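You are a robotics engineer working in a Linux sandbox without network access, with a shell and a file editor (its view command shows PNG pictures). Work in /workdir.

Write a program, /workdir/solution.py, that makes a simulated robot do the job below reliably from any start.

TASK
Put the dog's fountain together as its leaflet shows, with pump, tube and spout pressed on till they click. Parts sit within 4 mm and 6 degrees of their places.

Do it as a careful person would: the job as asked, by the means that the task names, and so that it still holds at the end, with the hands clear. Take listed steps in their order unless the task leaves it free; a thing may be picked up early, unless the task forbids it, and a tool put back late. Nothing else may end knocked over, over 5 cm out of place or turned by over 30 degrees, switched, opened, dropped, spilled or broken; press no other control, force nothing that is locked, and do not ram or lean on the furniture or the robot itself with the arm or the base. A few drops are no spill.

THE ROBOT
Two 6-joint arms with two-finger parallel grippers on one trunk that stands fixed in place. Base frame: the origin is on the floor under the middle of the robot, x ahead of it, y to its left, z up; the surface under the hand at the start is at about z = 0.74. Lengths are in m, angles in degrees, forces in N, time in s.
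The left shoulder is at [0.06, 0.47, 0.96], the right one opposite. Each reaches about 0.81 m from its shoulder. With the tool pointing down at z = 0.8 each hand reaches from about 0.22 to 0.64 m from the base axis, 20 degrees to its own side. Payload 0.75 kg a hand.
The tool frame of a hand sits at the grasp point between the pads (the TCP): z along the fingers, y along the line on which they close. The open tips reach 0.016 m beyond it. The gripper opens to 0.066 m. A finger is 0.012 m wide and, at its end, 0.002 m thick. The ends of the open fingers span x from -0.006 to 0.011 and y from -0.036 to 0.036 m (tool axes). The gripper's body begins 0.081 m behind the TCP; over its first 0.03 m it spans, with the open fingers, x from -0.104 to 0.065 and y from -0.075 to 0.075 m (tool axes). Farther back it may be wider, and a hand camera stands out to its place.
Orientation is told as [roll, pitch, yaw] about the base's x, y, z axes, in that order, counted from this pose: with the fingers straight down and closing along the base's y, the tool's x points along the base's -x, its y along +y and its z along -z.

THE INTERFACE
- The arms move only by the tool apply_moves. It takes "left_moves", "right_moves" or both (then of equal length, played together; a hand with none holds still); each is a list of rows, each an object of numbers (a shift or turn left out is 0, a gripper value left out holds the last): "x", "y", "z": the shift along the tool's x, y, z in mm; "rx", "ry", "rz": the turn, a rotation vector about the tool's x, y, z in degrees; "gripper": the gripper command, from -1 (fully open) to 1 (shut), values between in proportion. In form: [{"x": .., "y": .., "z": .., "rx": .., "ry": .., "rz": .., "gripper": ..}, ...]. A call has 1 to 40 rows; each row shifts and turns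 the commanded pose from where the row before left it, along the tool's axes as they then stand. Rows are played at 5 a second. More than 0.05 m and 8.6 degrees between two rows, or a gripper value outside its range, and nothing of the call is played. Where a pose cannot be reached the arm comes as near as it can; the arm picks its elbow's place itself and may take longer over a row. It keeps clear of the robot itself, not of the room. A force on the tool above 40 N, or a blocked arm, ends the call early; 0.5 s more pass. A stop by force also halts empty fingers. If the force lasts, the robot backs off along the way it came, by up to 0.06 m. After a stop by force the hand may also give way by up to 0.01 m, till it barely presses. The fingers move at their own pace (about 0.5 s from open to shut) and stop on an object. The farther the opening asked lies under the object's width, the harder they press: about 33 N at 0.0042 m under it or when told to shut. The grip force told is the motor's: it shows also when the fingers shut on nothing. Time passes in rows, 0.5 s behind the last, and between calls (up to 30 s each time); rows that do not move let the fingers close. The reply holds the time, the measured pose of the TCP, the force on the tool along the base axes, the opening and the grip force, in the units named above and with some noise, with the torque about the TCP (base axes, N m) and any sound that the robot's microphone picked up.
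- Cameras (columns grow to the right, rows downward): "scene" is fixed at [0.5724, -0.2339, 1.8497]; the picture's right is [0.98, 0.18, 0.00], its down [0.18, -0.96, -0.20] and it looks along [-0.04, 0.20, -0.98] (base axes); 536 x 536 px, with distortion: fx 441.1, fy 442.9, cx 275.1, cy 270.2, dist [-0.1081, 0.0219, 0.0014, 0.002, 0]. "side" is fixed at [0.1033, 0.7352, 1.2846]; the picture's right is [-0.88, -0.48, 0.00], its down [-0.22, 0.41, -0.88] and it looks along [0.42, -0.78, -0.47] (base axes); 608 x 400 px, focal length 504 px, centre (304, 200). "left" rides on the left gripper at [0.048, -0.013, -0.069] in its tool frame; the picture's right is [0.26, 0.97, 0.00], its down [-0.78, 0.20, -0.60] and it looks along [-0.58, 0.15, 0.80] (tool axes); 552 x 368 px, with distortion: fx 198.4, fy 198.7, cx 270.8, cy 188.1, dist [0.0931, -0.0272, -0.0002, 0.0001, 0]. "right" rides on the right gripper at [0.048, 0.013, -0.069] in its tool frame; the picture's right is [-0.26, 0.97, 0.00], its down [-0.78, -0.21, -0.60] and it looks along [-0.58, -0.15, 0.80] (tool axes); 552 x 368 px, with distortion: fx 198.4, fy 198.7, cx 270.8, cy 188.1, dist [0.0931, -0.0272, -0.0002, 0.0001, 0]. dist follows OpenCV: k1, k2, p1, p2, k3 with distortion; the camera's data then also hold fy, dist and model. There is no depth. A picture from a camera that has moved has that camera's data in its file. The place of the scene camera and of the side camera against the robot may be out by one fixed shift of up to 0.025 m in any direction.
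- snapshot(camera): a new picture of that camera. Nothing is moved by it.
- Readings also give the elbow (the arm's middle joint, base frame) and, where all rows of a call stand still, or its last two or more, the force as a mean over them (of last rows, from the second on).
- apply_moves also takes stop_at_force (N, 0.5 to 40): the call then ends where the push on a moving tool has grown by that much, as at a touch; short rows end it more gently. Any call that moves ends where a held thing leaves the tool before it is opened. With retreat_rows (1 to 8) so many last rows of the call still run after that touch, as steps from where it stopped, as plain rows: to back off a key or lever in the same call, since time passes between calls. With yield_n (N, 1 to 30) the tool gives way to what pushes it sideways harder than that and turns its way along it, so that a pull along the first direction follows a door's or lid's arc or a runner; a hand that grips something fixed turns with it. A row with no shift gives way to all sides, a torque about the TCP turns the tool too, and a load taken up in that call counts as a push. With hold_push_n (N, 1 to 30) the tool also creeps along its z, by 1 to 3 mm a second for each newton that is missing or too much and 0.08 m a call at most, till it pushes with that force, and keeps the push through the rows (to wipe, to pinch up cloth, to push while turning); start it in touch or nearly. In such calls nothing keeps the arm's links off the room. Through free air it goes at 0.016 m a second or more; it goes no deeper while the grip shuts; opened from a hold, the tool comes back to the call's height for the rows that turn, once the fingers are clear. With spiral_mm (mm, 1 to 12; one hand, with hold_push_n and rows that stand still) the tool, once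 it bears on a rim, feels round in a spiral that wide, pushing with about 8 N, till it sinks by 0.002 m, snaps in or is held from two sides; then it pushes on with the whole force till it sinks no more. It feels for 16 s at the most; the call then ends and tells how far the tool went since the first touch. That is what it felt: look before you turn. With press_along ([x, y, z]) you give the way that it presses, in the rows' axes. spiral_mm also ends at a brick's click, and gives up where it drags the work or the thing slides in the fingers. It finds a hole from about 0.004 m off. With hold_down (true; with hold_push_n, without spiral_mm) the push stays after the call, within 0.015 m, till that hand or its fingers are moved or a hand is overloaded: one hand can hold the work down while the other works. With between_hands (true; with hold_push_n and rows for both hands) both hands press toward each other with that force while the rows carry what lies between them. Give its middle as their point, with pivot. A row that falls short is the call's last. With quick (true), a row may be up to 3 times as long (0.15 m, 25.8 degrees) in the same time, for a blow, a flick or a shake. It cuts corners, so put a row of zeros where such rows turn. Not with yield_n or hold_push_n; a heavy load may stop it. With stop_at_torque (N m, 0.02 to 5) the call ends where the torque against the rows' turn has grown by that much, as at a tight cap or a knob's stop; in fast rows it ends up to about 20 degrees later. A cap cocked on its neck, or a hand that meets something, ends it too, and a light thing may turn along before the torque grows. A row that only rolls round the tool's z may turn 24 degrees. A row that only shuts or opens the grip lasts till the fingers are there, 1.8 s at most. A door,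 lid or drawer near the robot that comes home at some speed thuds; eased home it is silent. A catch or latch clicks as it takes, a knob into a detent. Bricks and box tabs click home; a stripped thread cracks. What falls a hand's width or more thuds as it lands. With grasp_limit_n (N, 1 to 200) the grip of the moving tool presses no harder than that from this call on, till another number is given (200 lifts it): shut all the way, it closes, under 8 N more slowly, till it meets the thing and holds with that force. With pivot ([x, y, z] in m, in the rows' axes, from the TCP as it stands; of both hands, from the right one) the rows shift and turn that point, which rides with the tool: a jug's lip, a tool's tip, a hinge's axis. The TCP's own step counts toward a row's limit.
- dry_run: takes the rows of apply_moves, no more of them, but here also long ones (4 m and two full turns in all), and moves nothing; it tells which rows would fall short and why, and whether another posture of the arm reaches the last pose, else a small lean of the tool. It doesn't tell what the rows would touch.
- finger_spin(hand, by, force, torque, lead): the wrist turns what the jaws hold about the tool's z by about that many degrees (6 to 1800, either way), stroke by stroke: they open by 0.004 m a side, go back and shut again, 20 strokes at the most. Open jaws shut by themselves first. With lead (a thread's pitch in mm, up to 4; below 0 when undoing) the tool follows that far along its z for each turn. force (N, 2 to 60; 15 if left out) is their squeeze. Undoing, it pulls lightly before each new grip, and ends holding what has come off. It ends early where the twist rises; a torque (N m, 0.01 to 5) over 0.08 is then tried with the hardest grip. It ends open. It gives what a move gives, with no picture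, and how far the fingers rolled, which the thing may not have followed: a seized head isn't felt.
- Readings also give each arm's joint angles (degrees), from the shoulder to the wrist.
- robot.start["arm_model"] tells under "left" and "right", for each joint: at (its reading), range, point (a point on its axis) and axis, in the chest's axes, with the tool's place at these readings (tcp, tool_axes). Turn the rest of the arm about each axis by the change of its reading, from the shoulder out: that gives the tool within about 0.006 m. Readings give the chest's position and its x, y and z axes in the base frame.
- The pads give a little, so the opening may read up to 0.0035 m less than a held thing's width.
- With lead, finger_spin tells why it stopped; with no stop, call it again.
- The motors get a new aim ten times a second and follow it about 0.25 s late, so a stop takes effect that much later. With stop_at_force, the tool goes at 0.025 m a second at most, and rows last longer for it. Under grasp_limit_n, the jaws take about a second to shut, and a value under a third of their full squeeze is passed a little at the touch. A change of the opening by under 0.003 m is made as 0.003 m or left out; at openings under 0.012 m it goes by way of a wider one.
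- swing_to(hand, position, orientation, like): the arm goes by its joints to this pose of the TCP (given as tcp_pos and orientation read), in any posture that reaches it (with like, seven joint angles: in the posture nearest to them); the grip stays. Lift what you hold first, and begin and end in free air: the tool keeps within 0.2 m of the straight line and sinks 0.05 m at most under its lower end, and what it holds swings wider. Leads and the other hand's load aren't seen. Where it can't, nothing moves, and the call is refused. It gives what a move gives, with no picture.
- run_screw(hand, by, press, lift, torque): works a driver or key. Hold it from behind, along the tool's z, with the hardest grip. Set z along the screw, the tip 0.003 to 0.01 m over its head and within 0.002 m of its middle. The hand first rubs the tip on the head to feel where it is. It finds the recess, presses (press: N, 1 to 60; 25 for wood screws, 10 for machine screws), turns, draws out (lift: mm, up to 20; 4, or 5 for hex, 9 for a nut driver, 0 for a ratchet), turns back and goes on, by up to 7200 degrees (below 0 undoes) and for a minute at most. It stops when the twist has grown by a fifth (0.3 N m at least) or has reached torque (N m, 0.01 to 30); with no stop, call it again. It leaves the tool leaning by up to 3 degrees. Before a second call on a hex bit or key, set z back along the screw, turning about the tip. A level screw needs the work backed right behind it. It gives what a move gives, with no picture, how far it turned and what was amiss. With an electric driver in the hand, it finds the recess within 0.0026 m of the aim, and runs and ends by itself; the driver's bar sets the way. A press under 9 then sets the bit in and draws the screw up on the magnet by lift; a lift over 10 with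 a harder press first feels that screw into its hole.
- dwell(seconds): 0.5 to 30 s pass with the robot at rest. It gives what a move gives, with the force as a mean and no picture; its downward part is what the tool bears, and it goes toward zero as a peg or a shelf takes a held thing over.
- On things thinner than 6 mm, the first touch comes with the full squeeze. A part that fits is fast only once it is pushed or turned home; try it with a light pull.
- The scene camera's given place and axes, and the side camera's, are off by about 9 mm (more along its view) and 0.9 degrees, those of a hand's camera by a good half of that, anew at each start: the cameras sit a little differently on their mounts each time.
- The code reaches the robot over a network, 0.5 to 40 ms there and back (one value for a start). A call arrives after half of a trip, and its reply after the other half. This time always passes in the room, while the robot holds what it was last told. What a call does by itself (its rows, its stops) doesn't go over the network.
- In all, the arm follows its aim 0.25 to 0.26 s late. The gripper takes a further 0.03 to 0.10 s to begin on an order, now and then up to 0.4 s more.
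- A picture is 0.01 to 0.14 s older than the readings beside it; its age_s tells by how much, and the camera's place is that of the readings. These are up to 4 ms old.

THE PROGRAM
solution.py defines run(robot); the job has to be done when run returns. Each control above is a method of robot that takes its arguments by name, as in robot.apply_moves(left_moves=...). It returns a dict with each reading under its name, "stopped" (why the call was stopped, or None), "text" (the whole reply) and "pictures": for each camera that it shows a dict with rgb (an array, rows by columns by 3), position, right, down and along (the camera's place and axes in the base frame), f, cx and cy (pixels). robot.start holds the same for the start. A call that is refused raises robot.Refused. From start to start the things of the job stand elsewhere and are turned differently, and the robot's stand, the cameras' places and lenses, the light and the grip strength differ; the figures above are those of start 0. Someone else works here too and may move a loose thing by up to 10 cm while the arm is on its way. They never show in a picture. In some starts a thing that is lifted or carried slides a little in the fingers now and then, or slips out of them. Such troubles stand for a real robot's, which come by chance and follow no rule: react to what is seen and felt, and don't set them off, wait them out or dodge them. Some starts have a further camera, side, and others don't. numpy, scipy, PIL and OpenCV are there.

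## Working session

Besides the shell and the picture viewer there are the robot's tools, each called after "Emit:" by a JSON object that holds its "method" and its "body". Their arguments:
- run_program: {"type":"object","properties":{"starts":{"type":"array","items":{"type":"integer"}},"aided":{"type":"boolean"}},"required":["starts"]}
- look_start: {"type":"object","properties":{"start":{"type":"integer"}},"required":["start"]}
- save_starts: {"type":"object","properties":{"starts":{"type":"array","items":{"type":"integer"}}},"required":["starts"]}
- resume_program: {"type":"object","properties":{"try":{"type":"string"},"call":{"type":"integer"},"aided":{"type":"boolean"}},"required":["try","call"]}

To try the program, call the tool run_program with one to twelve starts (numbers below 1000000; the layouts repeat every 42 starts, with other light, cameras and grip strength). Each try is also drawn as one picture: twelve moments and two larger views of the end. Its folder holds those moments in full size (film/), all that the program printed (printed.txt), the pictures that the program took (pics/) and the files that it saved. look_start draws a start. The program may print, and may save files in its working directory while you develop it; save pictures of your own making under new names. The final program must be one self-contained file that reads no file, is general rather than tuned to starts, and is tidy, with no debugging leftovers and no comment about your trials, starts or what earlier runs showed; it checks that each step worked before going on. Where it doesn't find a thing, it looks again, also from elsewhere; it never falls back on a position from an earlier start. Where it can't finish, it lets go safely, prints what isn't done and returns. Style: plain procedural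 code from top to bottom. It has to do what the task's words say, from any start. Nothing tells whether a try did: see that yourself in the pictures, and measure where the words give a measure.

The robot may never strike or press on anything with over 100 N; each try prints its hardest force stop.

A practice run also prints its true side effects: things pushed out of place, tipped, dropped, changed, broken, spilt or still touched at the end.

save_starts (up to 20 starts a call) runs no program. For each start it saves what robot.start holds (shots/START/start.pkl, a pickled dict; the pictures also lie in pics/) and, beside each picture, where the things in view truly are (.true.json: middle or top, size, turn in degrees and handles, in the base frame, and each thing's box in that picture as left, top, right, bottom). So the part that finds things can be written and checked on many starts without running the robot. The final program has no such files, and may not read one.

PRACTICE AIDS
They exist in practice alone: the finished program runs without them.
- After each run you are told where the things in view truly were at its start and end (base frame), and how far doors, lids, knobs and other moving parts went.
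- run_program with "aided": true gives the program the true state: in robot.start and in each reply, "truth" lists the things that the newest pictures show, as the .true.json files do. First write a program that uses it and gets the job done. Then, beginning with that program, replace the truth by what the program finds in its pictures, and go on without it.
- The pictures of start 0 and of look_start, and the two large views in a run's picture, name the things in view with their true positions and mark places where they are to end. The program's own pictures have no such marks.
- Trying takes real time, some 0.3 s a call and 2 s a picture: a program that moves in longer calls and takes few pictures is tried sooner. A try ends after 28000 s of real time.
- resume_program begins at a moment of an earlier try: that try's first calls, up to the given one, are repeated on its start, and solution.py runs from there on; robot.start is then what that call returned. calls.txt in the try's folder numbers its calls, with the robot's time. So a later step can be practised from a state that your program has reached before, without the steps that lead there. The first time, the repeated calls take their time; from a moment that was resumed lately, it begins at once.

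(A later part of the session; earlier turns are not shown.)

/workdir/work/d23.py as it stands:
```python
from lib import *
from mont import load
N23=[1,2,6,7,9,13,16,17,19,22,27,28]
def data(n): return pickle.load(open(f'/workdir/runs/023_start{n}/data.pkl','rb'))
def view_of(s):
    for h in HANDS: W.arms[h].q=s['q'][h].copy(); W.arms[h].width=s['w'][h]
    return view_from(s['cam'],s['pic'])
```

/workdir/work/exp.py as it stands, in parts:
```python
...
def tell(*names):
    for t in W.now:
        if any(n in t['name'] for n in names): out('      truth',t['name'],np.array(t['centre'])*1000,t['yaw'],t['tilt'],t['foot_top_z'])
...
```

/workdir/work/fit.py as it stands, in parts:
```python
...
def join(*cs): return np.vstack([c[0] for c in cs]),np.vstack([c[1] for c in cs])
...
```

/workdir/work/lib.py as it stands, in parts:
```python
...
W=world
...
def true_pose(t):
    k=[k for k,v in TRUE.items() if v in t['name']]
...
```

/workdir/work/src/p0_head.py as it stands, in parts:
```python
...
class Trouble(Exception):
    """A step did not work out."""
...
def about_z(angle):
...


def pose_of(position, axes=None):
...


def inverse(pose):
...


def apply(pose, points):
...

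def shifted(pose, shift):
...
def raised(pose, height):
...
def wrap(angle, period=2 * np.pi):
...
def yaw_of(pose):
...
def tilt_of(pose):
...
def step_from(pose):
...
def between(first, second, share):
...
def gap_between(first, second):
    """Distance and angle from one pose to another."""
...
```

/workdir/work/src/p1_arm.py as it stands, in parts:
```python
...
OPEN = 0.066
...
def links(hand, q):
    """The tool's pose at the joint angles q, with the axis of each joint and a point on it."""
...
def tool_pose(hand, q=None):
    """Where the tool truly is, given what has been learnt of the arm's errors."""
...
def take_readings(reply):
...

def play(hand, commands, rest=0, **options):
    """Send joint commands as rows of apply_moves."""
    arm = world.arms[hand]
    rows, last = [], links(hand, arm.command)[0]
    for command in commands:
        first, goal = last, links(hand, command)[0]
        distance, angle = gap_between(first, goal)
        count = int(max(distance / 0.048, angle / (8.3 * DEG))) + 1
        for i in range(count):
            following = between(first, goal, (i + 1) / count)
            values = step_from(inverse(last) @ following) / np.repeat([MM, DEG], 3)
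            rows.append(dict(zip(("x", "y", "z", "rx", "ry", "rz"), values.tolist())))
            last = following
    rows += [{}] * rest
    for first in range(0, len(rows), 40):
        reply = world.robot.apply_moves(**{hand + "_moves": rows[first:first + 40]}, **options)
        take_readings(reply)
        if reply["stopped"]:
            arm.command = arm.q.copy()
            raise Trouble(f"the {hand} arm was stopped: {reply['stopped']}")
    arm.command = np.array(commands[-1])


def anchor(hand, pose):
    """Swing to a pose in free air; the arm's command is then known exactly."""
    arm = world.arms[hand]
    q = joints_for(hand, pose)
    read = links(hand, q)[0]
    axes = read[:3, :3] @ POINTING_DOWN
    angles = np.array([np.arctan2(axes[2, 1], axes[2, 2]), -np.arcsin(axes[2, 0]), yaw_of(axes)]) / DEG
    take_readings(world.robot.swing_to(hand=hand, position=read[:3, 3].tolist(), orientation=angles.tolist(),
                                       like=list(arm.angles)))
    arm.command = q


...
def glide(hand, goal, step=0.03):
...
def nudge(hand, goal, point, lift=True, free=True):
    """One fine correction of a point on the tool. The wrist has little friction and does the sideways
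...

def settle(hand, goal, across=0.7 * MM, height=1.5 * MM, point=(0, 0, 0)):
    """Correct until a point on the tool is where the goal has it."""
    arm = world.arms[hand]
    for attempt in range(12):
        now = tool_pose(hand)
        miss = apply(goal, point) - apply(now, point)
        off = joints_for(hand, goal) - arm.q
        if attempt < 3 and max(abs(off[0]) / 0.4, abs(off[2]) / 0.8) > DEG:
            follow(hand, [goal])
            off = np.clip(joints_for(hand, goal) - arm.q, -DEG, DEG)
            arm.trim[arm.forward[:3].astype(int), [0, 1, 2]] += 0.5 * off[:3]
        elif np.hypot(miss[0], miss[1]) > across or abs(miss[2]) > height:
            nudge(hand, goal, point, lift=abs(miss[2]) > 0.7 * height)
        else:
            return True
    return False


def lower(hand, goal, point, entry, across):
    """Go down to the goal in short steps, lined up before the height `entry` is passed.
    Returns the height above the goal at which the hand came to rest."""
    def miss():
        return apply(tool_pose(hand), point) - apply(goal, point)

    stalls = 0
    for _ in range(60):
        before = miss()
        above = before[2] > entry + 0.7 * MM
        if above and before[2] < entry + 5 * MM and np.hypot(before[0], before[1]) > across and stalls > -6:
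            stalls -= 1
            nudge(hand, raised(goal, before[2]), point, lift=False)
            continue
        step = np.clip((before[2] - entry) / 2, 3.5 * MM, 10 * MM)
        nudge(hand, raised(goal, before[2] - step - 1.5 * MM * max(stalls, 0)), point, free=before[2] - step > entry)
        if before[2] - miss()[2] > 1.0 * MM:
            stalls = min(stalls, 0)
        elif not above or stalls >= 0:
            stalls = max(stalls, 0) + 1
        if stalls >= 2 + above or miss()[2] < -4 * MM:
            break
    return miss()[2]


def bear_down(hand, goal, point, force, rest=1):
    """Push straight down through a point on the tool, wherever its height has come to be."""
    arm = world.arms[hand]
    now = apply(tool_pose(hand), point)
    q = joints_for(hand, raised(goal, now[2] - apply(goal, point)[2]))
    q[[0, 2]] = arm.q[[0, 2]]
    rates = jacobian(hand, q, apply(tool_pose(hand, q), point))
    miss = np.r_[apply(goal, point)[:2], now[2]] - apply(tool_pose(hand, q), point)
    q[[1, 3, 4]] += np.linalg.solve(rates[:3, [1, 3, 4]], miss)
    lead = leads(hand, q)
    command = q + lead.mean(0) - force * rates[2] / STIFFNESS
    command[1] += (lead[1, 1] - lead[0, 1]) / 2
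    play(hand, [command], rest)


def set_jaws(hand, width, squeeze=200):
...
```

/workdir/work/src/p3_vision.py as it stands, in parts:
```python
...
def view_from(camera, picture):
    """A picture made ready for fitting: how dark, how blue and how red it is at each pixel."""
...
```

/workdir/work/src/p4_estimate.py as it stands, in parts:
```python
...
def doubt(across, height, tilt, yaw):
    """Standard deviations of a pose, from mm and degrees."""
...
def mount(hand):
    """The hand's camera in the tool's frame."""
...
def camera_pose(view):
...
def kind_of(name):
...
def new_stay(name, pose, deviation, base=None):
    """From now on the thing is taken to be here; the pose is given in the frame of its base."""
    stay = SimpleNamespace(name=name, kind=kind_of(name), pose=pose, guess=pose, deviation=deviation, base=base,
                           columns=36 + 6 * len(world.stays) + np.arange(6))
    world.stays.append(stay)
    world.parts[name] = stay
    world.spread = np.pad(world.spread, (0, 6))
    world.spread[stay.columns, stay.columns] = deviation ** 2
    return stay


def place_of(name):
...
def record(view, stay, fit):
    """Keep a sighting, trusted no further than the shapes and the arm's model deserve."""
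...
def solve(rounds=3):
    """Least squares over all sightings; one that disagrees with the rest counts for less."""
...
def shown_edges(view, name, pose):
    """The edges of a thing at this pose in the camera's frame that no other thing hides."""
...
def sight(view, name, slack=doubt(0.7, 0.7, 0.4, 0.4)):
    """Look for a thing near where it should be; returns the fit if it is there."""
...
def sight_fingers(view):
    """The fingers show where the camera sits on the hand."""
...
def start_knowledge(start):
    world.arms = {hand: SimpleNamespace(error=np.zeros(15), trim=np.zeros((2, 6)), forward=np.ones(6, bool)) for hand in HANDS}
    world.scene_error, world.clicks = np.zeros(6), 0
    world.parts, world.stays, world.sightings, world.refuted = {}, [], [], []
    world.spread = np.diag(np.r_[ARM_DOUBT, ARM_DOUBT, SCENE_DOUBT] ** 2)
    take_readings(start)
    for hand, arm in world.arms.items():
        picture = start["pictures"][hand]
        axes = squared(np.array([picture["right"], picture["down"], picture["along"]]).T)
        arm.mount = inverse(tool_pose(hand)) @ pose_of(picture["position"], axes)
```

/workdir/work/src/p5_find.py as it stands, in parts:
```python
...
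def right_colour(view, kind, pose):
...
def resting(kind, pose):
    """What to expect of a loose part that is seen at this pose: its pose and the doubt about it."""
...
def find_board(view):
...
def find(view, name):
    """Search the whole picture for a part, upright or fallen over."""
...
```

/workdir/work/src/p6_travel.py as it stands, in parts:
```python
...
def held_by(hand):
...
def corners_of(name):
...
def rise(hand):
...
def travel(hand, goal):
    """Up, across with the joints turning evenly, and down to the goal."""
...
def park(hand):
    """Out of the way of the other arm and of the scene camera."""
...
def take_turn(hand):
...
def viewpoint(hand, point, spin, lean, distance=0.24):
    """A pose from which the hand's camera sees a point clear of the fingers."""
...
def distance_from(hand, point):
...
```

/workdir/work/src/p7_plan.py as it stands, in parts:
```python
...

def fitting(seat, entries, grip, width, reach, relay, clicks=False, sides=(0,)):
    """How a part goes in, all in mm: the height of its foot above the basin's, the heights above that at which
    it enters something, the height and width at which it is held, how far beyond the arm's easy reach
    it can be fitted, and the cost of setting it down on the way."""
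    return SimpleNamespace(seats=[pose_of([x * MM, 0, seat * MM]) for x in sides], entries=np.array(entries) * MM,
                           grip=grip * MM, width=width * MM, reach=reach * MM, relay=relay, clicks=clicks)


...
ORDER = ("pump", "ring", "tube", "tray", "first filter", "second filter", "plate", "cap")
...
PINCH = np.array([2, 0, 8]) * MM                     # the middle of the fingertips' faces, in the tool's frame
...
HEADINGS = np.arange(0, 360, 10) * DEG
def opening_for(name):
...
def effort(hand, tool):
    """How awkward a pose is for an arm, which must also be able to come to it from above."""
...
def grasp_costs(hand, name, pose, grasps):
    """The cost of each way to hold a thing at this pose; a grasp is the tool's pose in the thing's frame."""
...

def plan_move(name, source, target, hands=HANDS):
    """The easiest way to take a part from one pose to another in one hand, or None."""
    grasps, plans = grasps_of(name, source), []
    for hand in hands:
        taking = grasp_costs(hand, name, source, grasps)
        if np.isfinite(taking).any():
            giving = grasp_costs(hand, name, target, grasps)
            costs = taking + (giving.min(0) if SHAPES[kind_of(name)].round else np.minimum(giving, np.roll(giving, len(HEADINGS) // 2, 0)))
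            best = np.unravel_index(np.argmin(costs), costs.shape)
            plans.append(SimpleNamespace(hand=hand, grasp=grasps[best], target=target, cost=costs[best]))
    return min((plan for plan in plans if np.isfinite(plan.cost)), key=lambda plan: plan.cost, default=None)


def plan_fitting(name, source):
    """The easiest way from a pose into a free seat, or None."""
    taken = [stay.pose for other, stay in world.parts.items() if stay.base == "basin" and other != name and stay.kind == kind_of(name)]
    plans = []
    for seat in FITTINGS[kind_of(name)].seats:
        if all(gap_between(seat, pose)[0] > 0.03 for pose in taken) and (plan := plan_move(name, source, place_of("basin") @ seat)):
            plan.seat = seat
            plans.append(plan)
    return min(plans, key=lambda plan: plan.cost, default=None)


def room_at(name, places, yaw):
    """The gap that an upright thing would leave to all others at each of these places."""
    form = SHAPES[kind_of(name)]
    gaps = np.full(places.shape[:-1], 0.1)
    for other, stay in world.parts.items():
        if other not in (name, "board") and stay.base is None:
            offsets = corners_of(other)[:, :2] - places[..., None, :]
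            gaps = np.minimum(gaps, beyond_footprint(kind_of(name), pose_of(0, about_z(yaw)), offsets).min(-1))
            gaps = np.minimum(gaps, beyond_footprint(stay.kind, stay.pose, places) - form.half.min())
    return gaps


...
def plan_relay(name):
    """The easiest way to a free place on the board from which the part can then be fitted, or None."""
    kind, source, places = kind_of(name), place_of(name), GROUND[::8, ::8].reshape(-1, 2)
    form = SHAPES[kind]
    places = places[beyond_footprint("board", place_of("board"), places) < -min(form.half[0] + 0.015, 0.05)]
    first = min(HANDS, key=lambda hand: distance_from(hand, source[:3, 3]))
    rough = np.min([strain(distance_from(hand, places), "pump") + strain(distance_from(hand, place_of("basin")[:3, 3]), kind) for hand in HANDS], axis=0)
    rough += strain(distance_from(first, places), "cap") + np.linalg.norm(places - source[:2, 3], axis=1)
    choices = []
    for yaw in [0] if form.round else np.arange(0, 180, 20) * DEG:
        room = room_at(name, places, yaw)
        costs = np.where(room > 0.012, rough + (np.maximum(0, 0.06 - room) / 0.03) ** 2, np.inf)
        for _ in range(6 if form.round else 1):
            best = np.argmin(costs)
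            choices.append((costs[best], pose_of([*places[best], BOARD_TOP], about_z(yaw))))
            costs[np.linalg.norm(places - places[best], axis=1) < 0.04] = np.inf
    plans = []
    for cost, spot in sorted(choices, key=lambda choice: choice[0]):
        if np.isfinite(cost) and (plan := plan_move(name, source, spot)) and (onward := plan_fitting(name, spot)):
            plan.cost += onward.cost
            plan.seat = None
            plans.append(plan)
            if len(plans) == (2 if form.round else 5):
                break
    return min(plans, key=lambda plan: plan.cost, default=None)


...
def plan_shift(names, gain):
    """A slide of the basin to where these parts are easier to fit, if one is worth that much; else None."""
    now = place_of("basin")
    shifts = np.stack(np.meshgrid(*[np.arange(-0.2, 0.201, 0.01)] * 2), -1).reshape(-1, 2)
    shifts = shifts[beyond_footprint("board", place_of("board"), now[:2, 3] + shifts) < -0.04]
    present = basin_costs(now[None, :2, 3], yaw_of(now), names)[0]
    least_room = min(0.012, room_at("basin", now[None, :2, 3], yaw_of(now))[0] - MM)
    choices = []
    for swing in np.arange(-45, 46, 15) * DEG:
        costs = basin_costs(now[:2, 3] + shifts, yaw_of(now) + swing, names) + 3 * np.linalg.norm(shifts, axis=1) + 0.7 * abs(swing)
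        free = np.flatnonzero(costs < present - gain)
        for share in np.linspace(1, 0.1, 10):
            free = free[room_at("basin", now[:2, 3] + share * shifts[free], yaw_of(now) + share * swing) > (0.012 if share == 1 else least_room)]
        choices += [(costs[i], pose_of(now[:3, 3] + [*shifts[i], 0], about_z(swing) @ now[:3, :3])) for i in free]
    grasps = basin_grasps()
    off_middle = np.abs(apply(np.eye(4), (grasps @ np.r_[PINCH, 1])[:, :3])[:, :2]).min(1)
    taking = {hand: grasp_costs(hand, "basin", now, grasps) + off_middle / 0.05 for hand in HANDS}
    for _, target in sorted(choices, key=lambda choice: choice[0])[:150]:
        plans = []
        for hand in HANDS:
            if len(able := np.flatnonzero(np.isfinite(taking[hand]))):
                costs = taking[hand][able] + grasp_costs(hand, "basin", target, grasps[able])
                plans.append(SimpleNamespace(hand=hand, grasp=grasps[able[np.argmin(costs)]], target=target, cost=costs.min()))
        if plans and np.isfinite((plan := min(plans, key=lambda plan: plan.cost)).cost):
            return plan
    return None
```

```bash
cd /workdir/work
python3 - <<'E'
s=open('src/p1_arm.py').read()
a=s.index('def play('); b=s.index('def anchor(')
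s=s[:a]+'''def play(hand, commands, rest=0):
    """Send joint commands as rows of apply_moves."""
    arm = world.arms[hand]
    poses = [links(hand, arm.command)[0]]
    for command in commands:
        first, goal = poses[-1], links(hand, command)[0]
        distance, angle = gap_between(first, goal)
        count = int(max(distance / 0.048, angle / (8.3 * DEG))) + 1
        poses += [between(first, goal, (i + 1) / count) for i in range(count)]
    steps = [step_from(inverse(first) @ second) / np.repeat([MM, DEG], 3) for first, second in zip(poses, poses[1:])]
    rows = [dict(zip(("x", "y", "z", "rx", "ry", "rz"), step.tolist())) for step in steps] + [{}] * rest
    for first in range(0, len(rows), 40):
        reply = world.robot.apply_moves(**{hand + "_moves": rows[first:first + 40]})
        take_readings(reply)
        if reply["stopped"]:
            arm.command = arm.q.copy()
            if "left the tool" in reply["stopped"] and arm.width > 0.01:
                # The jaws have not shut, so a soft part may only have crept; the next picture will tell.
                nearest = np.argmin([np.abs(command - arm.q).sum() for command in commands])
                return play(hand, commands[nearest:], rest)
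            if "measured" not in reply["stopped"]:
                anchor(hand, tool_pose(hand))
            raise Trouble(f"the {hand} arm {reply['stopped']}")
    arm.command = np.array(commands[-1])


'''+s[b:]
a=s.index('def lower('); b=s.index('def bear_down(')
s=s[:a]+'''def sink(hand, goal, point, floor):
    """Go down over the goal in short steps, to the height `floor` above it or till something bears the hand.
    Returns the height at which it came to rest."""
    def height():
        return (apply(tool_pose(hand), point) - apply(goal, point))[2]

    stalls = 0
    while stalls < 3 and (before := height()) > floor + 1.5 * MM:
        step = min(before - floor, 7 * MM) if stalls == 0 else (3 + 3.5 * stalls) * MM
        nudge(hand, raised(goal, before - step), point, free=False)
        stalls = 0 if before - height() > min(step / 3, 1.5 * MM) else stalls + 1
    return height()


'''+s[b:]
s=s.replace('''def settle(hand, goal, across=0.7 * MM, height=1.5 * MM, point=(0, 0, 0)):
    """Correct until a point on the tool is where the goal has it."""''','''def settle(hand, goal, point, across, height=1.5 * MM, twist=2 * DEG):
    """Correct until a point on the tool is where the goal has it."""''')
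s=s.replace('''        elif np.hypot(miss[0], miss[1]) > across or abs(miss[2]) > height:''','''        elif np.hypot(miss[0], miss[1]) > across or abs(miss[2]) > height or abs(yaw_of(goal @ inverse(now))) > twist:''')
open('src/p1_arm.py','w').write(s)

s=open('src/p7_plan.py').read()
a=s.index('def fitting('); b=s.index('ORDER =')
s=s[:a]+'''def fitting(mate, seat, entries, grip, width, reach, relay, clicks=False, sides=(0,)):
    """How a part goes onto its mate, all in mm: the height of its foot above the basin's, the heights above
    that at which it enters something, the height and width at which it is held, how far beyond the arm's
    easy reach it can be fitted, and the cost of setting it down on the way."""
    return SimpleNamespace(mate=mate, seats=[pose_of([x * MM, 0, seat * MM]) for x in sides], entries=np.array(entries) * MM,
                           grip=grip * MM, width=width * MM, reach=reach * MM, relay=relay, clicks=clicks)


FITTINGS = {"pump": fitting("basin", 6, [4], 19, 39.8, 65, 1.5, clicks=True),
            "ring": fitting("pump", 11, [25], 15, 57.6, 65, 1.5),
            "tube": fitting("pump", 36, [10], 42, 16, 115, 5, clicks=True),
            "tray": fitting("tube", 46, [66, 29], 19, 29.5, 115, 3),
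            "filter": fitting("tray", 50.4, [3.5], 13.5, 52, 115, 1.5, sides=(-56, 56)),
            "plate": fitting("tube", 68, [44, 7], 22, 31.5, 125, 3),
            "cap": fitting("tube", 102, [10], 20, 41.5, 125, 1.5, clicks=True)}
'''+s[b:]
a=s.index('def plan_fitting('); b=s.index('def room_at(')
s=s[:a]+'''def free_seats(name):
    taken = [world.parts[other].pose for other in world.done if kind_of(other) == kind_of(name)]
    return [seat for seat in FITTINGS[kind_of(name)].seats if all(gap_between(seat, pose)[0] > 0.03 for pose in taken)]


def plan_fitting(name, source):
    """The easiest way from a pose into a free seat, or None."""
    plans = [plan_move(name, source, place_of("basin") @ seat) for seat in free_seats(name)]
    return min(filter(None, plans), key=lambda plan: plan.cost, default=None)


def plan_release(hand, name, targets):
    """Of these poses for the part in a hand and their like turns, the easiest; or None."""
    turns = [pose_of(0, about_z(yaw)) for yaw in (HEADINGS if SHAPES[kind_of(name)].round else (0, np.pi))]
    grasps = np.array(turns) @ inverse(world.parts[name].pose)
    costs = np.array([grasp_costs(hand, name, target, grasps) for target in targets])
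    target, best = np.unravel_index(np.argmin(costs), costs.shape)
    return targets[target] @ turns[best] if np.isfinite(costs.min()) else None


'''+s[b:]
s=s.replace("            plan.seat = None\n","")
s=s.replace("np.abs(apply(np.eye(4), (grasps @ np.r_[PINCH, 1])[:, :3])[:, :2]).min(1)","np.abs(grasps @ np.r_[PINCH, 1])[:, :2].min(1)")
s=s.replace("def plan_move(name, source, target, hands=HANDS):","def plan_move(name, source, target):").replace("    for hand in hands:\n","    for hand in HANDS:\n")
s=s.replace("    form = SHAPES[kind_of(name)]\n    gaps = np.full(places","    form = SHAPES[kind_of(name)]\n    gaps = np.full(places")
open('src/p7_plan.py','w').write(s)

s=open('src/p4_estimate.py').read()
s=s.replace("base=base,\n","base=base, seen=False,\n")
s=s.replace("world.scene_error, world.clicks = np.zeros(6), 0","world.scene_error, world.clicks, world.done = np.zeros(6), 0, []")
open('src/p4_estimate.py','w').write(s)
E
cat > src/p8_look.py <<'E'
# ---------------------------------------------------------------- looking

def picture(camera):
    return view_from(camera, world.robot.snapshot(camera=camera)["pictures"][camera])


def is_expected(fit):
    return fit is not None and fit.surprise < 25


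def loosen(name):
    """Allow for a thing having shifted a little since it was last seen."""
    stay = world.parts[name]
    if stay.base is None:
        pose, deviation = resting(stay.kind, stay.pose)
        new_stay(name, pose, np.r_[8 * MM, 8 * MM, deviation[2:5], 4 * DEG])
    else:
        new_stay(name, stay.pose, doubt(3, 3, 5, 3), stay.base)


def look(hand, *wanted, fingers=False):
    """Learn from all that a hand's camera shows. Returns whether it shows the wanted things."""
    view = picture(hand)
    if fingers:
        sight_fingers(view)
    eye, missing = camera_pose(view)[:3, 3], set(wanted)
    names = [name for name in PARTS if name in world.parts and world.parts[name].base in (None, "basin", hand)]
    for name in sorted(names, key=lambda name: np.linalg.norm(place_of(name)[:3, 3] - eye) ** 2 / SHAPES[kind_of(name)].half[0]):
        stay, fit = world.parts[name], sight(view, name)
        if name in wanted and not is_expected(fit):
            loosen(name)
            fit = sight(view, name)
        if is_expected(fit) and fit.matched > 15 and right_colour(view, stay.kind, fit.pose):
            record(view, world.parts[name], fit)
            world.parts[name].seen = True
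            missing.discard(name)
            if fingers or name in wanted:
                solve(2)
        else:
            world.parts[name] = stay
    solve(2)
    return not missing


def look_at(hand, name, spin=0, lean=15, **options):
    take_turn(hand)
    travel(hand, viewpoint(hand, place_of(name)[:3, 3], spin, lean))
    return look(hand, name, **options)


def nearest_hand(name):
    return min(HANDS, key=lambda hand: distance_from(hand, place_of(name)[:3, 3]))


def loose_parts():
    return [name for name in PARTS if name not in world.parts or world.parts[name].base is None]


def overlook():
    """With both arms out of the way, bring the loose parts' places up to date from the scene camera."""
    for hand in HANDS:
        park(hand)
    view = picture("scene")
    if "board" not in world.parts and not find_board(view):
        raise Trouble("the board is not in sight")
    gone = [name for name in loose_parts() if name not in world.parts or not is_expected(sight(view, name))]
    former = {name: world.parts.pop(name) for name in gone if name != "basin" and name in world.parts}
    for name in gone:
        if name == "basin" and "plate" in world.done:
            continue
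        if not find(view, name) and name in former:
            world.parts[name] = former[name]
            former[name].seen = False


def sweep(name):
    """Search for a part with the hands' cameras, all along the board."""
    for y in (0.3, 0.1, -0.1, -0.3):
        hand = HANDS[y < 0]
        take_turn(hand)
        for x in (-0.08, 0.08):
            travel(hand, viewpoint(hand, apply(place_of("board"), [x, y, 0]), 0, 10, 0.3))
            if find(picture(hand), name):
                return True
    return False


def survey():
    """Make sure of where every loose part is: found from above and seen from near by."""
    overlook()
    for name in loose_parts():
        for _ in range(4):
            if name not in world.parts and not sweep(name):
                raise Trouble(f"the {name} is not in sight")
            hand = nearest_hand(name)
            if world.parts[name].seen or look_at(hand, name) or look_at(hand, name, 40, 25) or name == "basin":
                break
            world.refuted.append((kind_of(name), world.parts.pop(name).pose[:3, 3]))
            overlook()
        if name not in world.parts:
            raise Trouble(f"the {name} is not in sight")
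    world.refuted.clear()


def get_bearings():
    """Learn each arm's errors by looking at a large part from several sides."""
    overlook()
    for hand in HANDS:
        large = [name for name in ("tray", "plate", "basin") if name in world.parts]
        if not large:
            raise Trouble("the fountain's parts are not in sight")
        name = min(large, key=lambda name: distance_from(hand, place_of(name)[:3, 3]))
        for spin, lean in ((0, 15), (70, 0), (-45, 30)):
            look_at(hand, name, spin, lean, fingers=True)
        take_turn(hand)
        travel(hand, viewpoint(hand, apply(place_of("board"), [-0.06, 0, 0]), 0, 15))
        look(hand)
E
cat > src/p9_act.py <<'E'
# ---------------------------------------------------------------- handling

def approach(hand, name, grasp):
    """Bring the open jaws down round a thing, looking on the way. Returns the tool's pose in the thing's frame."""
    take_turn(hand)
    set_jaws(hand, opening_for(name))
    planned = place_of(name) @ grasp
    above = corners_of(name)[:, 2].max() - apply(planned, PINCH)[2] + 0.014
    travel(hand, raised(planned, above + 0.025))
    for height in (above + 0.025, above):
        if not look(hand, name) or gap_between(place_of(name) @ grasp, planned)[0] > 0.02:
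            world.parts[name].seen = False
            raise Trouble(f"the {name} is not where it was")
        goal = place_of(name) @ grasp
        if height > above:
            glide(hand, raised(goal, above), 0.01)
        settle(hand, raised(goal, above), PINCH, 1.5 * MM, 4 * MM)
    if sink(hand, goal, PINCH, 2 * MM) > 5 * MM:
        raise Trouble(f"the fingers do not get down round the {name}")
    settle(hand, goal, PINCH, 0.9 * MM, 1.2 * MM)


def pick_up(hand, name, grasp):
    fitting = FITTINGS[kind_of(name)]
    approach(hand, name, grasp)
    set_jaws(hand, 0.0525 if name == "ring" else 0)   # the foam is only nipped, so that it stays round
    if name != "ring" and abs(world.arms[hand].width - fitting.width + 1.5 * MM) > 3 * MM:
        raise Trouble(f"the fingers did not get hold of the {name}")
    held = inverse(tool_pose(hand)) @ place_of(name)
    held = shifted(held, [0, -apply(held, [0, 0, fitting.grip])[1], 0])
    if name == "tube" and "peg" not in world.parts:
        new_stay("peg", place_of(name), doubt(1, 1, 1, 1))
    new_stay(name, held, doubt(1, 0.8, 3, 2), hand)
    glide(hand, raised(tool_pose(hand), 0.02), 0.005)
    rise(hand)
    check_hold(hand, name)


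def check_hold(hand, name, *others):
    """Look at a part in the hand, and at what it is to go onto."""
    if look(hand, name, *others):
        return
    if not look(hand, name):
        del world.parts[name]
        raise Trouble(f"the {name} has slipped out of the fingers")
    raise Trouble(f"the {others[0]} is not where it was")


def let_go(hand, name):
    """Open the jaws and draw the hand straight up."""
    pose = place_of(name)
    set_jaws(hand, opening_for(name))
    glide(hand, raised(tool_pose(hand), SHAPES[kind_of(name)].height * (name != "basin") / 2 + 0.04), 0.01)
    return pose


def set_down(hand, name, spots):
    """Stand the part in a hand on the board, at the easiest of these poses."""
    spot = plan_release(hand, name, spots)
    if spot is None:
        raise Trouble(f"there is no room to set the {name} down")
    travel(hand, raised(spot @ inverse(world.parts[name].pose), 0.02))
    check_hold(hand, name)
    goal, foot = spot @ inverse(world.parts[name].pose), world.parts[name].pose[:3, 3]
    sink(hand, goal, foot, -4 * MM)
    bear_down(hand, goal, foot, 0)
    new_stay(name, *resting(kind_of(name), let_go(hand, name)))
    loosen(name)
    look(hand, name)


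def shift_basin(plan):
    """Pinch the basin's wall, lift that side a little and slide it over the board."""
    hand = plan.hand
    approach(hand, "basin", plan.grasp)
    set_jaws(hand, 0)
    if not 1.5 * MM < world.arms[hand].width < 9 * MM:
        raise Trouble("the fingers did not get hold of the basin")
    goal = plan.target @ inverse(place_of("basin")) @ tool_pose(hand)
    glide(hand, raised(tool_pose(hand), 0.012), 0.004)
    glide(hand, raised(goal, 0.012), 0.01)
    glide(hand, goal, 0.004)
    new_stay("basin", plan.target, doubt(10, 0.3, 0.2, 5))
    let_go(hand, "basin")
    look(hand, "basin")


def aim(name, seat):
    """The tool's pose that brings the held part to its seat, in line with what it goes onto."""
    mate = FITTINGS[kind_of(name)].mate
    pose = place_of("basin") @ seat
    if mate != "basin":
        top = [seat[0, 3], 0, SHAPES[mate].height]
        off = apply(place_of(mate), top) - apply(place_of("basin") @ FITTINGS[mate].seats[0], top)
        pose = shifted(pose, off * [1, 1, 0])
    return pose @ inverse(world.parts[name].pose)


def feed_in(hand, name, seat, offset):
    """Line the held part up above each opening and lower it. Returns how high above its seat it came to rest."""
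    fitting, large = FITTINGS[kind_of(name)], not SHAPES[kind_of(name)].round
    for number, entry in enumerate(fitting.entries):
        if number == 0:
            glide(hand, raised(aim(name, seat), entry + 9 * MM), 0.01)
            check_hold(hand, name)
            goal, foot = shifted(aim(name, seat), offset), world.parts[name].pose[:3, 3]
        elif (height := sink(hand, goal, foot, entry + 7 * MM)) > entry + 10 * MM:
            return height
        settle(hand, raised(goal, entry + 5 * MM), foot, 1.5 * MM if number else 0.5 * MM, 2 * MM, (0.4 if large else 3) * DEG)
    return sink(hand, goal, foot, -4 * MM)


def press_home(hand, name, seat, clicks):
    """Push harder and harder till the click."""
    goal, foot = aim(name, seat), world.parts[name].pose[:3, 3]
    goal = shifted(goal, (apply(tool_pose(hand), foot) - apply(goal, foot)) * [1, 1, 0])
    for force in range(9, 40, 3):
        if world.clicks > clicks:
            break
        bear_down(hand, goal, foot, force)
    return world.clicks > clicks


def insert(hand, name, seat):
    """Put the part in a hand into its seat and see that it sits there."""
    fitting, clicks = FITTINGS[kind_of(name)], world.clicks
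    travel(hand, raised(aim(name, seat), max(fitting.entries[0] + 0.025, 0.06)))
    check_hold(hand, name, *["basin"] * SHAPES[kind_of(name)].round)
    for angle in (None, 0, 120, 240):
        offset = np.zeros(3) if angle is None else about_z(angle * DEG) @ [1.2 * MM, 0, 0]
        height = feed_in(hand, name, seat, offset)
        if name == "ring" or height < max(0.6 * fitting.entries[-1], 2.5 * MM):
            break
    else:
        rise(hand)
        raise Trouble(f"the {name} does not go in")
    clicked = not fitting.clicks or press_home(hand, name, seat, clicks)
    bear_down(hand, tool_pose(hand), world.parts[name].pose[:3, 3], 0)
    let_go(hand, name)
    seat = pose_of(seat[:3, 3])
    stay = new_stay(name, seat, doubt(2, 3, 3, 2), "basin")
    if not look(hand, name):
        del world.parts[name]
        raise Trouble(f"the {name} is not in its seat")
    off = step_from(inverse(seat) @ world.parts[name].pose)
    if not clicked or np.hypot(off[0], off[1]) > 3 * MM or abs(off[2]) > 3 * MM or np.hypot(off[3], off[4]) > 4 * DEG:
        raise Trouble(f"the {name} does not sit right")
    world.done.append(name)
    new_stay(name, seat, doubt(0.3, 0.5, 0.5, 0.1) if fitting.clicks else doubt(1.2, 1, 0.5, 1), "basin")
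    look(hand)


# ---------------------------------------------------------------- the job

def advance(name):
    """One move on the way to having this part in its place."""
    hand = world.parts[name].base
    if hand not in HANDS:
        if name in ("pump", "ring", "tube", "tray"):
            coming = ORDER[ORDER.index(name):3 if name != "tray" else None]
            if plan := plan_shift(coming, 1.5 if name in ("pump", "tray") else 5):
                return shift_basin(plan)
        plan = plan_fitting(name, place_of(name))
        if plan is None or plan.cost > 6 + FITTINGS[kind_of(name)].relay:
            relay = plan_relay(name)
            if relay and (plan is None or relay.cost < plan.cost + 2):
                pick_up(relay.hand, name, relay.grasp)
                return set_down(relay.hand, name, [relay.target])
        if plan is None:
            raise Trouble(f"there is no way to bring the {name} to its seat")
        hand = plan.hand
        if not SHAPES[kind_of(name)].round:
            # The part will hide the basin, so look at that first from where the hand will then be.
            take_turn(hand)
            tool = min((plan.target @ pose_of(0, about_z(yaw)) @ plan.grasp for yaw in (0, np.pi)), key=lambda tool: effort(hand, tool))
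            travel(hand, raised(tool, FITTINGS[name].entries[0] + 0.02))
            if not look(hand, "basin", "tube"):
                raise Trouble("the basin is not where it was")
        pick_up(hand, name, plan.grasp)
    target = plan_release(hand, name, [place_of("basin") @ seat for seat in free_seats(name)])
    if target is None:
        raise Trouble("no release")
    insert(hand, name, inverse(place_of("basin")) @ target)


def regroup():
    """After a mishap: open the empty hands and lift both clear."""
    for hand in HANDS:
        if not held_by(hand) and world.arms[hand].width < OPEN - 0.02:
            set_jaws(hand, world.arms[hand].width + 0.02)
        rise(hand)


def run(robot):
    world.robot = robot
    start_knowledge(robot.start)
    for hand in HANDS:
        anchor(hand, raised(tool_pose(hand), 0.01))
    get_bearings()
    for name in ORDER:
        for _ in range(7):
            try:
                survey()
                advance(name)
            except Trouble as trouble:
                print(f"While fitting the {name}: {trouble}.")
                regroup()
            if name in world.done:
                break
        else:
            break
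    for hand in HANDS:
        park(hand)
    left = [name for name in ORDER if name not in world.done]
    print(f"Not fitted: {', '.join(left)}." if left else "The fountain is put together.")
E
cat > dbg.py <<'E'
# dev wrapper: logs and records everything; never part of the final program
import lib
from lib import *
import functools, traceback
G=lib.__dict__
LOG=open('log.txt','w'); S=SimpleNamespace(n=0,shots=[],truth=None,depth=0,t=0,cur=None)
def out(*a): print(f'{S.n:4d}','  '*S.depth+' '.join(str(x) for x in a),file=LOG,flush=True)
class Proxy:
    def __init__(s,r): s.r=r; s.start=r.start
    def __getattr__(s,k):
        f=getattr(s.r,k)
        def g(**kw):
            o=f(**kw); S.n+=1; S.t=o.get('time_s',S.t)
            if o.get('stopped'): out('!!',o['stopped'][:150])
            for l in o['text'].splitlines():
                if l.startswith('heard'): out('**',l)
            if k=='snapshot':
                S.truth=o.get('truth'); c=kw['camera']
                S.cur=dict(n=S.n,cam=c,pic=o['pictures'][c],truth=S.truth,fits=[]); S.shots.append(S.cur)
            return o
        return g
def wrapf(name,pre=None,post=None,nest=True):
    f=G[name]
    def g(*a,**k):
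        if pre: out(name,pre(*a,**k))
        S.depth+=nest
        try: r=f(*a,**k)
        finally: S.depth-=nest
        if post: 
            t=post(r,*a,**k)
            if t is not None: out(name,t)
        return r
    G[name]=g
def lean_of(g): return np.arctan2(-g[2,0],-g[2,2])/DEG
def mm(v): return np.round(np.array(v)*1000,1)
def tr(name):
    if not S.truth: return ''
    B=[t for t in S.truth if 'basin' in t['name']]; r=''
    for t in S.truth:
        if true_pose(t)[0]==kind_of(name):
            if B and name!='basin' and np.hypot(*(np.array(t['centre'])-B[0]['centre'])[:2])<.09:
                d=about_z(-B[0]['yaw']*DEG)[:2,:2]@(np.array(t['centre'])-B[0]['centre'])[:2]
                r+=f" T{mm(d)} z{(t['foot_top_z'][0]-.75)*1000:.0f} t{t['tilt']:.0f}"+(f" y{wrap(t['yaw']-B[0]['yaw'],180):.0f}" if name in('tray','plate') else '')
            elif name in W.parts and np.hypot(*(np.array(t['centre'])-place_of(name)[:3,3])[:2])<.05: r+=f" T{mm(t['centre'])} t{t['tilt']:.0f}"
    return r
def p_sight(r,view,name,*a):
    if r: S.cur['fits'].append((name,r.pose,r.share,r.matched,r.surprise,shown_edges(view,name,r.pose)))
def p_look(r,hand,*wanted,**k):
    S.cur.update(q={h:W.arms[h].q.copy() for h in HANDS},w={h:W.arms[h].width for h in HANDS},tag=' '.join(wanted),mount=mount(hand),places={n:place_of(n) for n in W.parts},eye=tool_pose(hand)@mount(hand))
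    t=f'#{len(S.shots)-1} {hand[0]} {"ok" if r else "MISSING"} '
    for name,pose,sh,m,su,_ in S.cur['fits']:
        if name in wanted or su>25:
            t+=f' {name[:4]}:{sh:.2f}/{m:.0f}/{su:.0f}'
            if name in wanted and name in W.parts: t+=str(mm((S.cur['eye']@pose)[:3,3]-place_of(name)[:3,3]))
        else: t+=' '+name[:2]
    for n in wanted:
        if n in W.parts and W.parts[n].base=='basin': t+=f' | off{mm(W.parts[n].pose[:3,3])} t{tilt_of(W.parts[n].pose)/DEG:.1f}'
        if n in W.parts and W.parts[n].base in HANDS: t+=f' | in{mm(apply(inverse(W.parts[n].pose),PINCH))} t{tilt_of(place_of(n))/DEG:.1f}'
        t+=tr(n)
    return t
def miss(hand,goal,point): return mm(apply(tool_pose(hand),point)-apply(goal,point))
wrapf('sight',post=p_sight,nest=False); wrapf('look',post=p_look,nest=False)
wrapf('find',post=lambda r,v,n: f'{n} {v.camera} '+(f'{r.share:.2f} {mm(place_of(n)[:3,3])} t{tilt_of(place_of(n))/DEG:.0f}'+tr(n) if r else 'NONE') if W.done or len(S.shots)>1 or not r else None)
wrapf('advance',pre=lambda n:f'{n} t={S.t:.0f} cpu={time.process_time():.0f}')
wrapf('pick_up',pre=lambda h,n,g:f'{h} {n} lean {lean_of(g):.0f} at {mm(place_of(n)[:3,3])}',post=lambda r,h,n,g:f'w={W.arms[h].width*1000:.1f}')
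wrapf('set_down',pre=lambda h,n,s:f'{h} {n} {mm(s[0][:3,3])}')
wrapf('shift_basin',pre=lambda p:f'{p.hand} {mm(place_of("basin")[:2,3])} -> {mm(p.target[:2,3])} r{gap_between(p.target,place_of("basin"))[1]/DEG:.0f}',post=lambda r,p:f'missed by {np.array(gap_between(p.target,place_of("basin")))/[MM,DEG]}')
wrapf('insert',pre=lambda h,n,s:f'{h} {n} d={distance_from(h,place_of("basin")[:3,3]):.3f}')
wrapf('settle',post=lambda r,h,g,p,*a:None if r and len(a)<3 else f'{r} {miss(h,g,p)} yaw {yaw_of(tool_pose(h)@inverse(g))/DEG:.1f} ang {gap_between(g,tool_pose(h))[1]/DEG:.1f}')
wrapf('sink',post=lambda r,h,g,p,f:None if f>0 and r<f+.002 else f'{miss(h,g,p)} F{W.arms[h].force}')
wrapf('press_home',post=lambda r,h,n,s,c:f'{r} {miss(h,aim(n,s),W.parts[n].pose[:3,3])} F{W.arms[h].force} cmd {S.force}')
_bd=G['bear_down']; S.force=0
def bd(h,g,p,f,*a): S.force=f; return _bd(h,g,p,f,*a)
G['bear_down']=bd
def _print(*a): out('>>',*a); print(*a)
G['print']=_print
def run(robot):
    t0=time.time()
    try: G['run'](Proxy(robot))
    except Exception: out(traceback.format_exc()); raise
    finally:
        out(f'end t={S.t:.0f} real={time.time()-t0:.0f} cpu={time.process_time():.0f}'); pickle.dump(S.shots,open('data.pkl','wb'))
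E
cat > ../solution.py <<'E'
import sys; sys.path.insert(0,'/workdir/work')
from dbg import run
E
sed -i 's/        new_stay(name,p.seat,doubt(1,1,1,1),.basin.)/        new_stay(name,inverse(place_of("basin"))@p.target,doubt(1,1,1,1),"basin"); W.done.append(name)/' tplan.py; python3 tplan.py "[5]"
```

```text
5 B[53, 6] >l[36, 3]r0 pu:l-0/0 ri:r10/3 tu:r10/0 tr:l-0/1 fi:l-0/2 se:l-0/3 pl:r5/4 ca:r10/0 5s
```

Emit:
{"method": "run_program", "body": {"starts": [5,10], "aided": true}}

```text
start 5: the program ran to its end; ended at 241 s after 176 calls; force stops 0; side effects: none; picture: runs/024_start5/film.png
truly, at the start (base frame, m): fountain basin middle [0.533, 0.062, 0.787], turned 10.0 degrees; foam ring middle [0.365, -0.211, 0.761], turned 69.0 degrees; filter tray middle [0.549, 0.272, 0.762], turned -155.0 degrees; carbon filter middle [0.348, 0.305, 0.757], turned -112.0 degrees; carbon filter middle [0.34, 0.163, 0.757], turned -122.0 degrees; drinking plate middle [0.547, -0.248, 0.762], turned 177.0 degrees; water pump middle [0.329, 0.401, 0.77], turned -76.0 degrees; riser tube middle [0.331, -0.092, 0.788], turned -89.0 degrees; spout cap middle [0.521, -0.105, 0.763], turned 155.0 degrees; beige work board middle [0.43, -0.005, 0.749], turned -89.0 degrees
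truly, at the end (base frame, m): fountain basin middle [0.377, 0.043, 0.787], turned 12.0 degrees; foam ring middle [0.377, 0.044, 0.772], turned 73.0 degrees; filter tray middle [0.549, 0.272, 0.762], turned -155.0 degrees; carbon filter middle [0.347, 0.305, 0.757], turned -112.0 degrees; carbon filter middle [0.339, 0.163, 0.757], turned -122.0 degrees; drinking plate middle [0.547, -0.248, 0.762], turned 177.0 degrees; water pump middle [0.377, 0.043, 0.776], turned -107.0 degrees; riser tube middle [0.34, 0.006, 0.779], turned -51.0 degrees; spout cap middle [0.52, -0.105, 0.763], turned 155.0 degrees; folded blue shorts middle [0.412, 0.745, 0.764], turned -89.0 degrees; folded grey shorts middle [0.404, 0.742, 0.748], turned -91.0 degrees
While fitting the tube: the tube has slipped out of the fingers.
While fitting the tube: there is no way to bring the tube to its seat.
While fitting the tube: there is no way to bring the tube to its seat.
While fitting the tube: there is no way to bring the tube to its seat.
While fitting the tube: there is no way to bring the tube to its seat.
While fitting the tube: there is no way to bring the tube to its seat.
While fitting the tube: there is no way to bring the tube to its seat.
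Not fitted: tube, tray, first filter, second filter, plate, cap.

start 10: the program ran to its end; ended at 688 s after 342 calls; force stops 0; side effects: fountain foam is still touched; picture: runs/024_start10/film.png
truly, at the start (base frame, m): fountain basin middle [0.524, -0.013, 0.787], turned -9.0 degrees; foam ring middle [0.336, -0.025, 0.761], turned 73.0 degrees; filter tray middle [0.511, 0.251, 0.762], turned 142.0 degrees; carbon filter middle [0.289, 0.338, 0.757], turned -35.0 degrees; carbon filter middle [0.33, 0.241, 0.757], turned -96.0 degrees; drinking plate middle [0.552, -0.308, 0.762], turned 60.0 degrees; water pump middle [0.304, 0.151, 0.77], turned 107.0 degrees; riser tube middle [0.321, -0.125, 0.788], turned -90.0 degrees; spout cap middle [0.383, -0.304, 0.763], turned -16.0 degrees; beige work board middle [0.421, -0.04, 0.749], turned -90.0 degrees
truly, at the end (base frame, m): fountain basin middle [0.479, 0.057, 0.787], turned -16.0 degrees; foam ring middle [0.276, 0.582, 0.97], turned -152.0 degrees; filter tray middle [0.511, 0.251, 0.762], turned 142.0 degrees; carbon filter middle [0.289, 0.338, 0.757], turned -35.0 degrees; carbon filter middle [0.33, 0.241, 0.757], turned -96.0 degrees; drinking plate middle [0.552, -0.308, 0.762], turned 60.0 degrees; water pump middle [0.479, 0.057, 0.776], turned 130.0 degrees; riser tube middle [0.321, -0.125, 0.788], turned -90.0 degrees; spout cap middle [0.383, -0.304, 0.763], turned -16.0 degrees; folded blue shorts middle [0.412, 0.695, 0.764], turned -89.0 degrees; folded grey shorts middle [0.404, 0.692, 0.748], turned -91.0 degrees
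While fitting the ring: the ring has slipped out of the fingers.
While fitting the ring: there is no way to bring the ring to its seat.
While fitting the ring: the ring is not in sight.
While fitting the ring: the ring is not in sight.
While fitting the ring: there is no way to bring the ring to its seat.
While fitting the ring: there is no way to bring the ring to its seat.
While fitting the ring: the ring is not in sight.
Not fitted: ring, tube, tray, first filter, second filter, plate, cap.
```

```bash
cd /workdir/work; head -70 ../runs/024_start5/log.txt | cut -c1-220; tail -1 ../runs/024_start5/log.txt;  grep -n "advance ring" -A14 ../runs/024_start10/log.txt | head -24 | cut -c1-220
```

```text
   7 look #1 l ok  tray:0.84/288/4[ 0.2 -0.1 -0.4] ba T[549. 272. 762.] t0
   9 look #2 l ok  tray:0.88/296/3[ 0.2  0.2 -0.7] fi pu T[549. 272. 762.] t0
  11 look #3 l ok  tray:0.88/353/4[ 0.  -0.1  0.1] ba pl se T[549. 272. 762.] t0
  13 look #4 l ok  ba pl ca
  16 look #5 r ok  plat:0.91/170/2[ 0.2  0.1 -0.4] ca T[ 547. -248.  762.] t0
  18 look #6 r ok  plat:0.81/170/3[-0.1  0.4 -1. ] ba ri tr ca se fi pu T[ 547. -248.  762.] t0
  20 look #7 r ok  plat:0.89/202/1[ 0.1 -0.1 -0.3] T[ 547. -248.  762.] t0
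  22 look #8 r ok  ba pl tr ca tu
  26 look #10 r ok  pl ba ri tr tube:0.68/52/1[ 0.   0.2 -0.6] T[331. -92. 788.] t0
  26 advance pump t=57 cpu=8
  26   shift_basin left [537.8  52.5] -> [367.8  22.5] r0
  30     look #11 l ok  basi:0.72/70/1[ 0.5 -0.3 -0.8] pl ca T[533.  62. 787.] t0
  32     look #12 l ok  basi:0.74/66/2[ 0.3  0.2 -0.8] pl ca T[533.  62. 787.] t0
  44     look #13 l ok  basi:0.73/61/6[ 1.2 -0.2 -1.6] pl ri tu T[377.  43. 787.] t0
  44   shift_basin missed by [15.1  0.8]
  47 advance pump t=88 cpu=10
  47   pick_up left pump lean -0 at [338.7 392.4 749.9]
  51     look #15 l ok  tr pump:0.79/59/4[-0.3 -0.2  0.3] fi T[328. 401. 770.] t0
  53     look #16 l ok  pump:0.65/51/0[-0.2 -0.1 -0. ] tr fi T[328. 401. 770.] t0
  63     look #17 l ok  pump:0.68/44/0[ 0.2  0.  -0.4] tr fi se | in[ 0.1  0.1 18.7] t1.7 T[336. 399. 876.] t1
  63   pick_up w=38.9
  63   insert left pump d=0.540
  66     look #18 l ok  basi:0.72/69/8[ 1.2 -0.1 -0.7] pump:0.51/32/0[ 0.1 -0.1 -0.6] pl ca | in[ 0.1  0.  18.8] t0.6 T[-1.1  4.3] z65 t2 T[377.  43. 787.] t0
  68     look #19 l ok  ba pump:0.46/29/0[ 0.1 -0.1 -0.6] | in[ 0.1  0.1 18.9] t0.4 T[1.6 2.7] z18 t1
  72     settle True [ 0.   0.2 -1. ] yaw -0.2 ang 0.4
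  76     sink [ 1.1 -0.7  0.8] F[-3.   3.3 13.4]
  79       ** heard: snap
  79     press_home True [ 0.6  0.4 -0.4] F[-5.9  7.1 18.3] cmd 15
  83     look #20 l ok  ba pump:0.68/49/4[-0.8  0.4  4.3] pl ca | off[-1.1  0.7  8.1] t1.0 T[0. 0.] z6 t0
  84     look #21 l ok  ba pu pl ca
  87 advance ring t=130 cpu=11
  87   pick_up right ring lean 10 at [ 362.9 -221.   749.7]
  91     look #23 r ok  pl ring:0.88/90/1[-0.  -0.2 -0.1] ba ca T[ 365. -211.  761.] t0
  93     look #24 r ok  ring:0.87/89/0[ 0.1 -0.1 -0.4] pl ba ca T[ 365. -211.  761.] t0
  99     !! stopped in row 1 (right hand): the held thing left the tool; the commanded pose is now the measured one
 102     look #25 r ok  ring:0.58/55/21[ 2.2  1.3 -3.8] pl ba tr ca tu | in[-1.8 -1.  24.5] t5.4 T[ 364. -208.  857.] t2
 102   pick_up w=52.7
 102   insert right ring d=0.596
 106     look #26 r ok  basi:0.75/70/0[ 0.2  0.1 -0.1] ring:0.47/45/7[ 1.2  0.8 -2.3] pu tr ca | in[-2.4 -1.4 26.5] t0.6 T[-5.5 -1.9] z64 t6 T[377.  43. 787.] t0
 108     look #27 r ok  ba ring:0.55/51/3[ 0.6  0.6 -1.4] pu tr ca | in[-2.7 -1.5 27.1] t0.2 T[-5.5 -1.9] z38 t6
 120     settle False [-1.2 -2.2 -5.5] yaw -0.1 ang 0.8
 129     sink [ 1.2  0.9 -2.6] F[-2.6 -4.2  4. ]
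 133     look #28 r ok  ba ring:0.74/49/1[ 0.3  0.1 -0.5] pu tr ca | off[ 0.9  0.2 10.9] t2.6 T[0.2 1. ] z11 t0
 134     look #29 r ok  ba ri pu tr ca
 137 advance tube t=185 cpu=14
 137   pick_up right tube lean 10 at [ 331.5 -102.5  750. ]
 140     look #31 r ok  ba pl ri tr tube:0.78/57/2[ 0.4  0.8 -1.1] T[331. -93. 788.] t0
 145     look #32 r ok  ba pl ri tr tube:0.74/54/2[ 0.5  0.7 -1.4] T[331. -93. 788.] t0
 157     look #33 r ok  ba pl tube:0.74/31/2[ 0.5  0.6 -1.3] tr ca | in[ 0.1 -0.2 41.7] t1.5 T[335. -89. 896.] t1
 157   pick_up w=14.9
 157   insert right tube d=0.596
 160     look #34 r MISSING  basi:0.81/60/0[ 0.3  0.3 -0.2] ri tr tube:0.74/31/1[ 0.4  0.3 -1.2] pu se ca | in[ 0.1 -0.2 41.6] t1.3 T[-2.8 -3.5] z84 t1 T[377.  43. 787.] t0
 161     look #35 r MISSING  ba ri tr tube:0.71/30/1[ 0.4  0.3 -1. ] se ca | in[ 0.1 -0.2 41.7] t1.3 T[-3.8 -3.3] z83 t1
 161 >> While fitting the tube: the tube has slipped out of the fingers.
 164 find tube scene 0.58 [469.5 219.3 762.2] t86 T[-43.9 -28.5] z3 t116
 166 look #37 l ok  tr ri pu tube:0.53/38/18[  9.9  -2.7 -25.8] T[-43.9 -28.5] z3 t116
 166 advance tube t=222 cpu=19
 166 >> While fitting the tube: there is no way to bring the tube to its seat.
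 169 find tube scene 0.63 [472.5 213.9 762.1] t87 T[-43.9 -28.5] z3 t116
 171 look #39 l ok  tr ri pu tube:0.61/26/2[-2.6  1.4  5.7] T[-43.9 -28.5] z3 t116
 171 advance tube t=233 cpu=23
 171 >> While fitting the tube: there is no way to bring the tube to its seat.
 173 advance tube t=237 cpu=24
 173 >> While fitting the tube: there is no way to bring the tube to its seat.
 174 advance tube t=237 cpu=26
 174 >> While fitting the tube: there is no way to bring the tube to its seat.
 175 advance tube t=237 cpu=27
 175 >> While fitting the tube: there is no way to bring the tube to its seat.
 176 advance tube t=237 cpu=28
 176 >> While fitting the tube: there is no way to bring the tube to its seat.
 176 end t=237 real=311 cpu=30
37:  99 advance ring t=168 cpu=41
38-  99   pick_up left ring lean 5 at [337.7 -25.3 750.1]
39- 103     look #27 l ok  ring:0.87/89/2[-0.2  0.3  0.5] tu ca T[336. -25. 761.] t0
40- 106     look #28 l ok  ring:0.83/86/3[ 0.  -0.3  1.1] tu ca T[336. -25. 761.] t0
41- 111     !! stopped in row 1 (left hand): the held thing left the tool; the commanded pose is now the measured one
42- 114     look #29 l ok  ring:0.52/44/8[-0.2 -1.1 -2.5] ba pl ca tu | in[ 0.9 -1.5 17. ] t0.1 T[338. -24. 853.] t0
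43- 114   pick_up w=52.5
44- 114   insert left ring d=0.590
45- 118     look #30 l MISSING  basi:0.71/60/1[ 0.7 -0.2 -0.2] tr pu | in[ 0.9 -1.5 17. ] t0.8 T[-0.1  4.1] z65 t1 T[479.  57. 787.] t0
46- 119     look #31 l MISSING  ba tr pu | in[ 1.  -1.5 17. ] t0.8 T[-0.1  4.1] z65 t1
47- 119 >> While fitting the ring: the ring has slipped out of the fingers.
48- 122 find ring scene NONE
49- 124 find ring left 0.56 [644.7 -82.8 745.7] t0
50- 127 look #34 r MISSING  pl ba
51- 129 look #35 r MISSING  ba tr
--
72: 173 advance ring t=310 cpu=79
73- 173 >> While fitting the ring: there is no way to bring the ring to its seat.
74- 175 find ring scene NONE
75- 177 look #57 l MISSING  ba tr
76- 179 look #58 l MISSING  ba tr
77- 181 find ring scene NONE
78- 183 find ring left 0.56 [645.8 -90.8 745.3] t0
79- 186 look #61 r MISSING  pl
```

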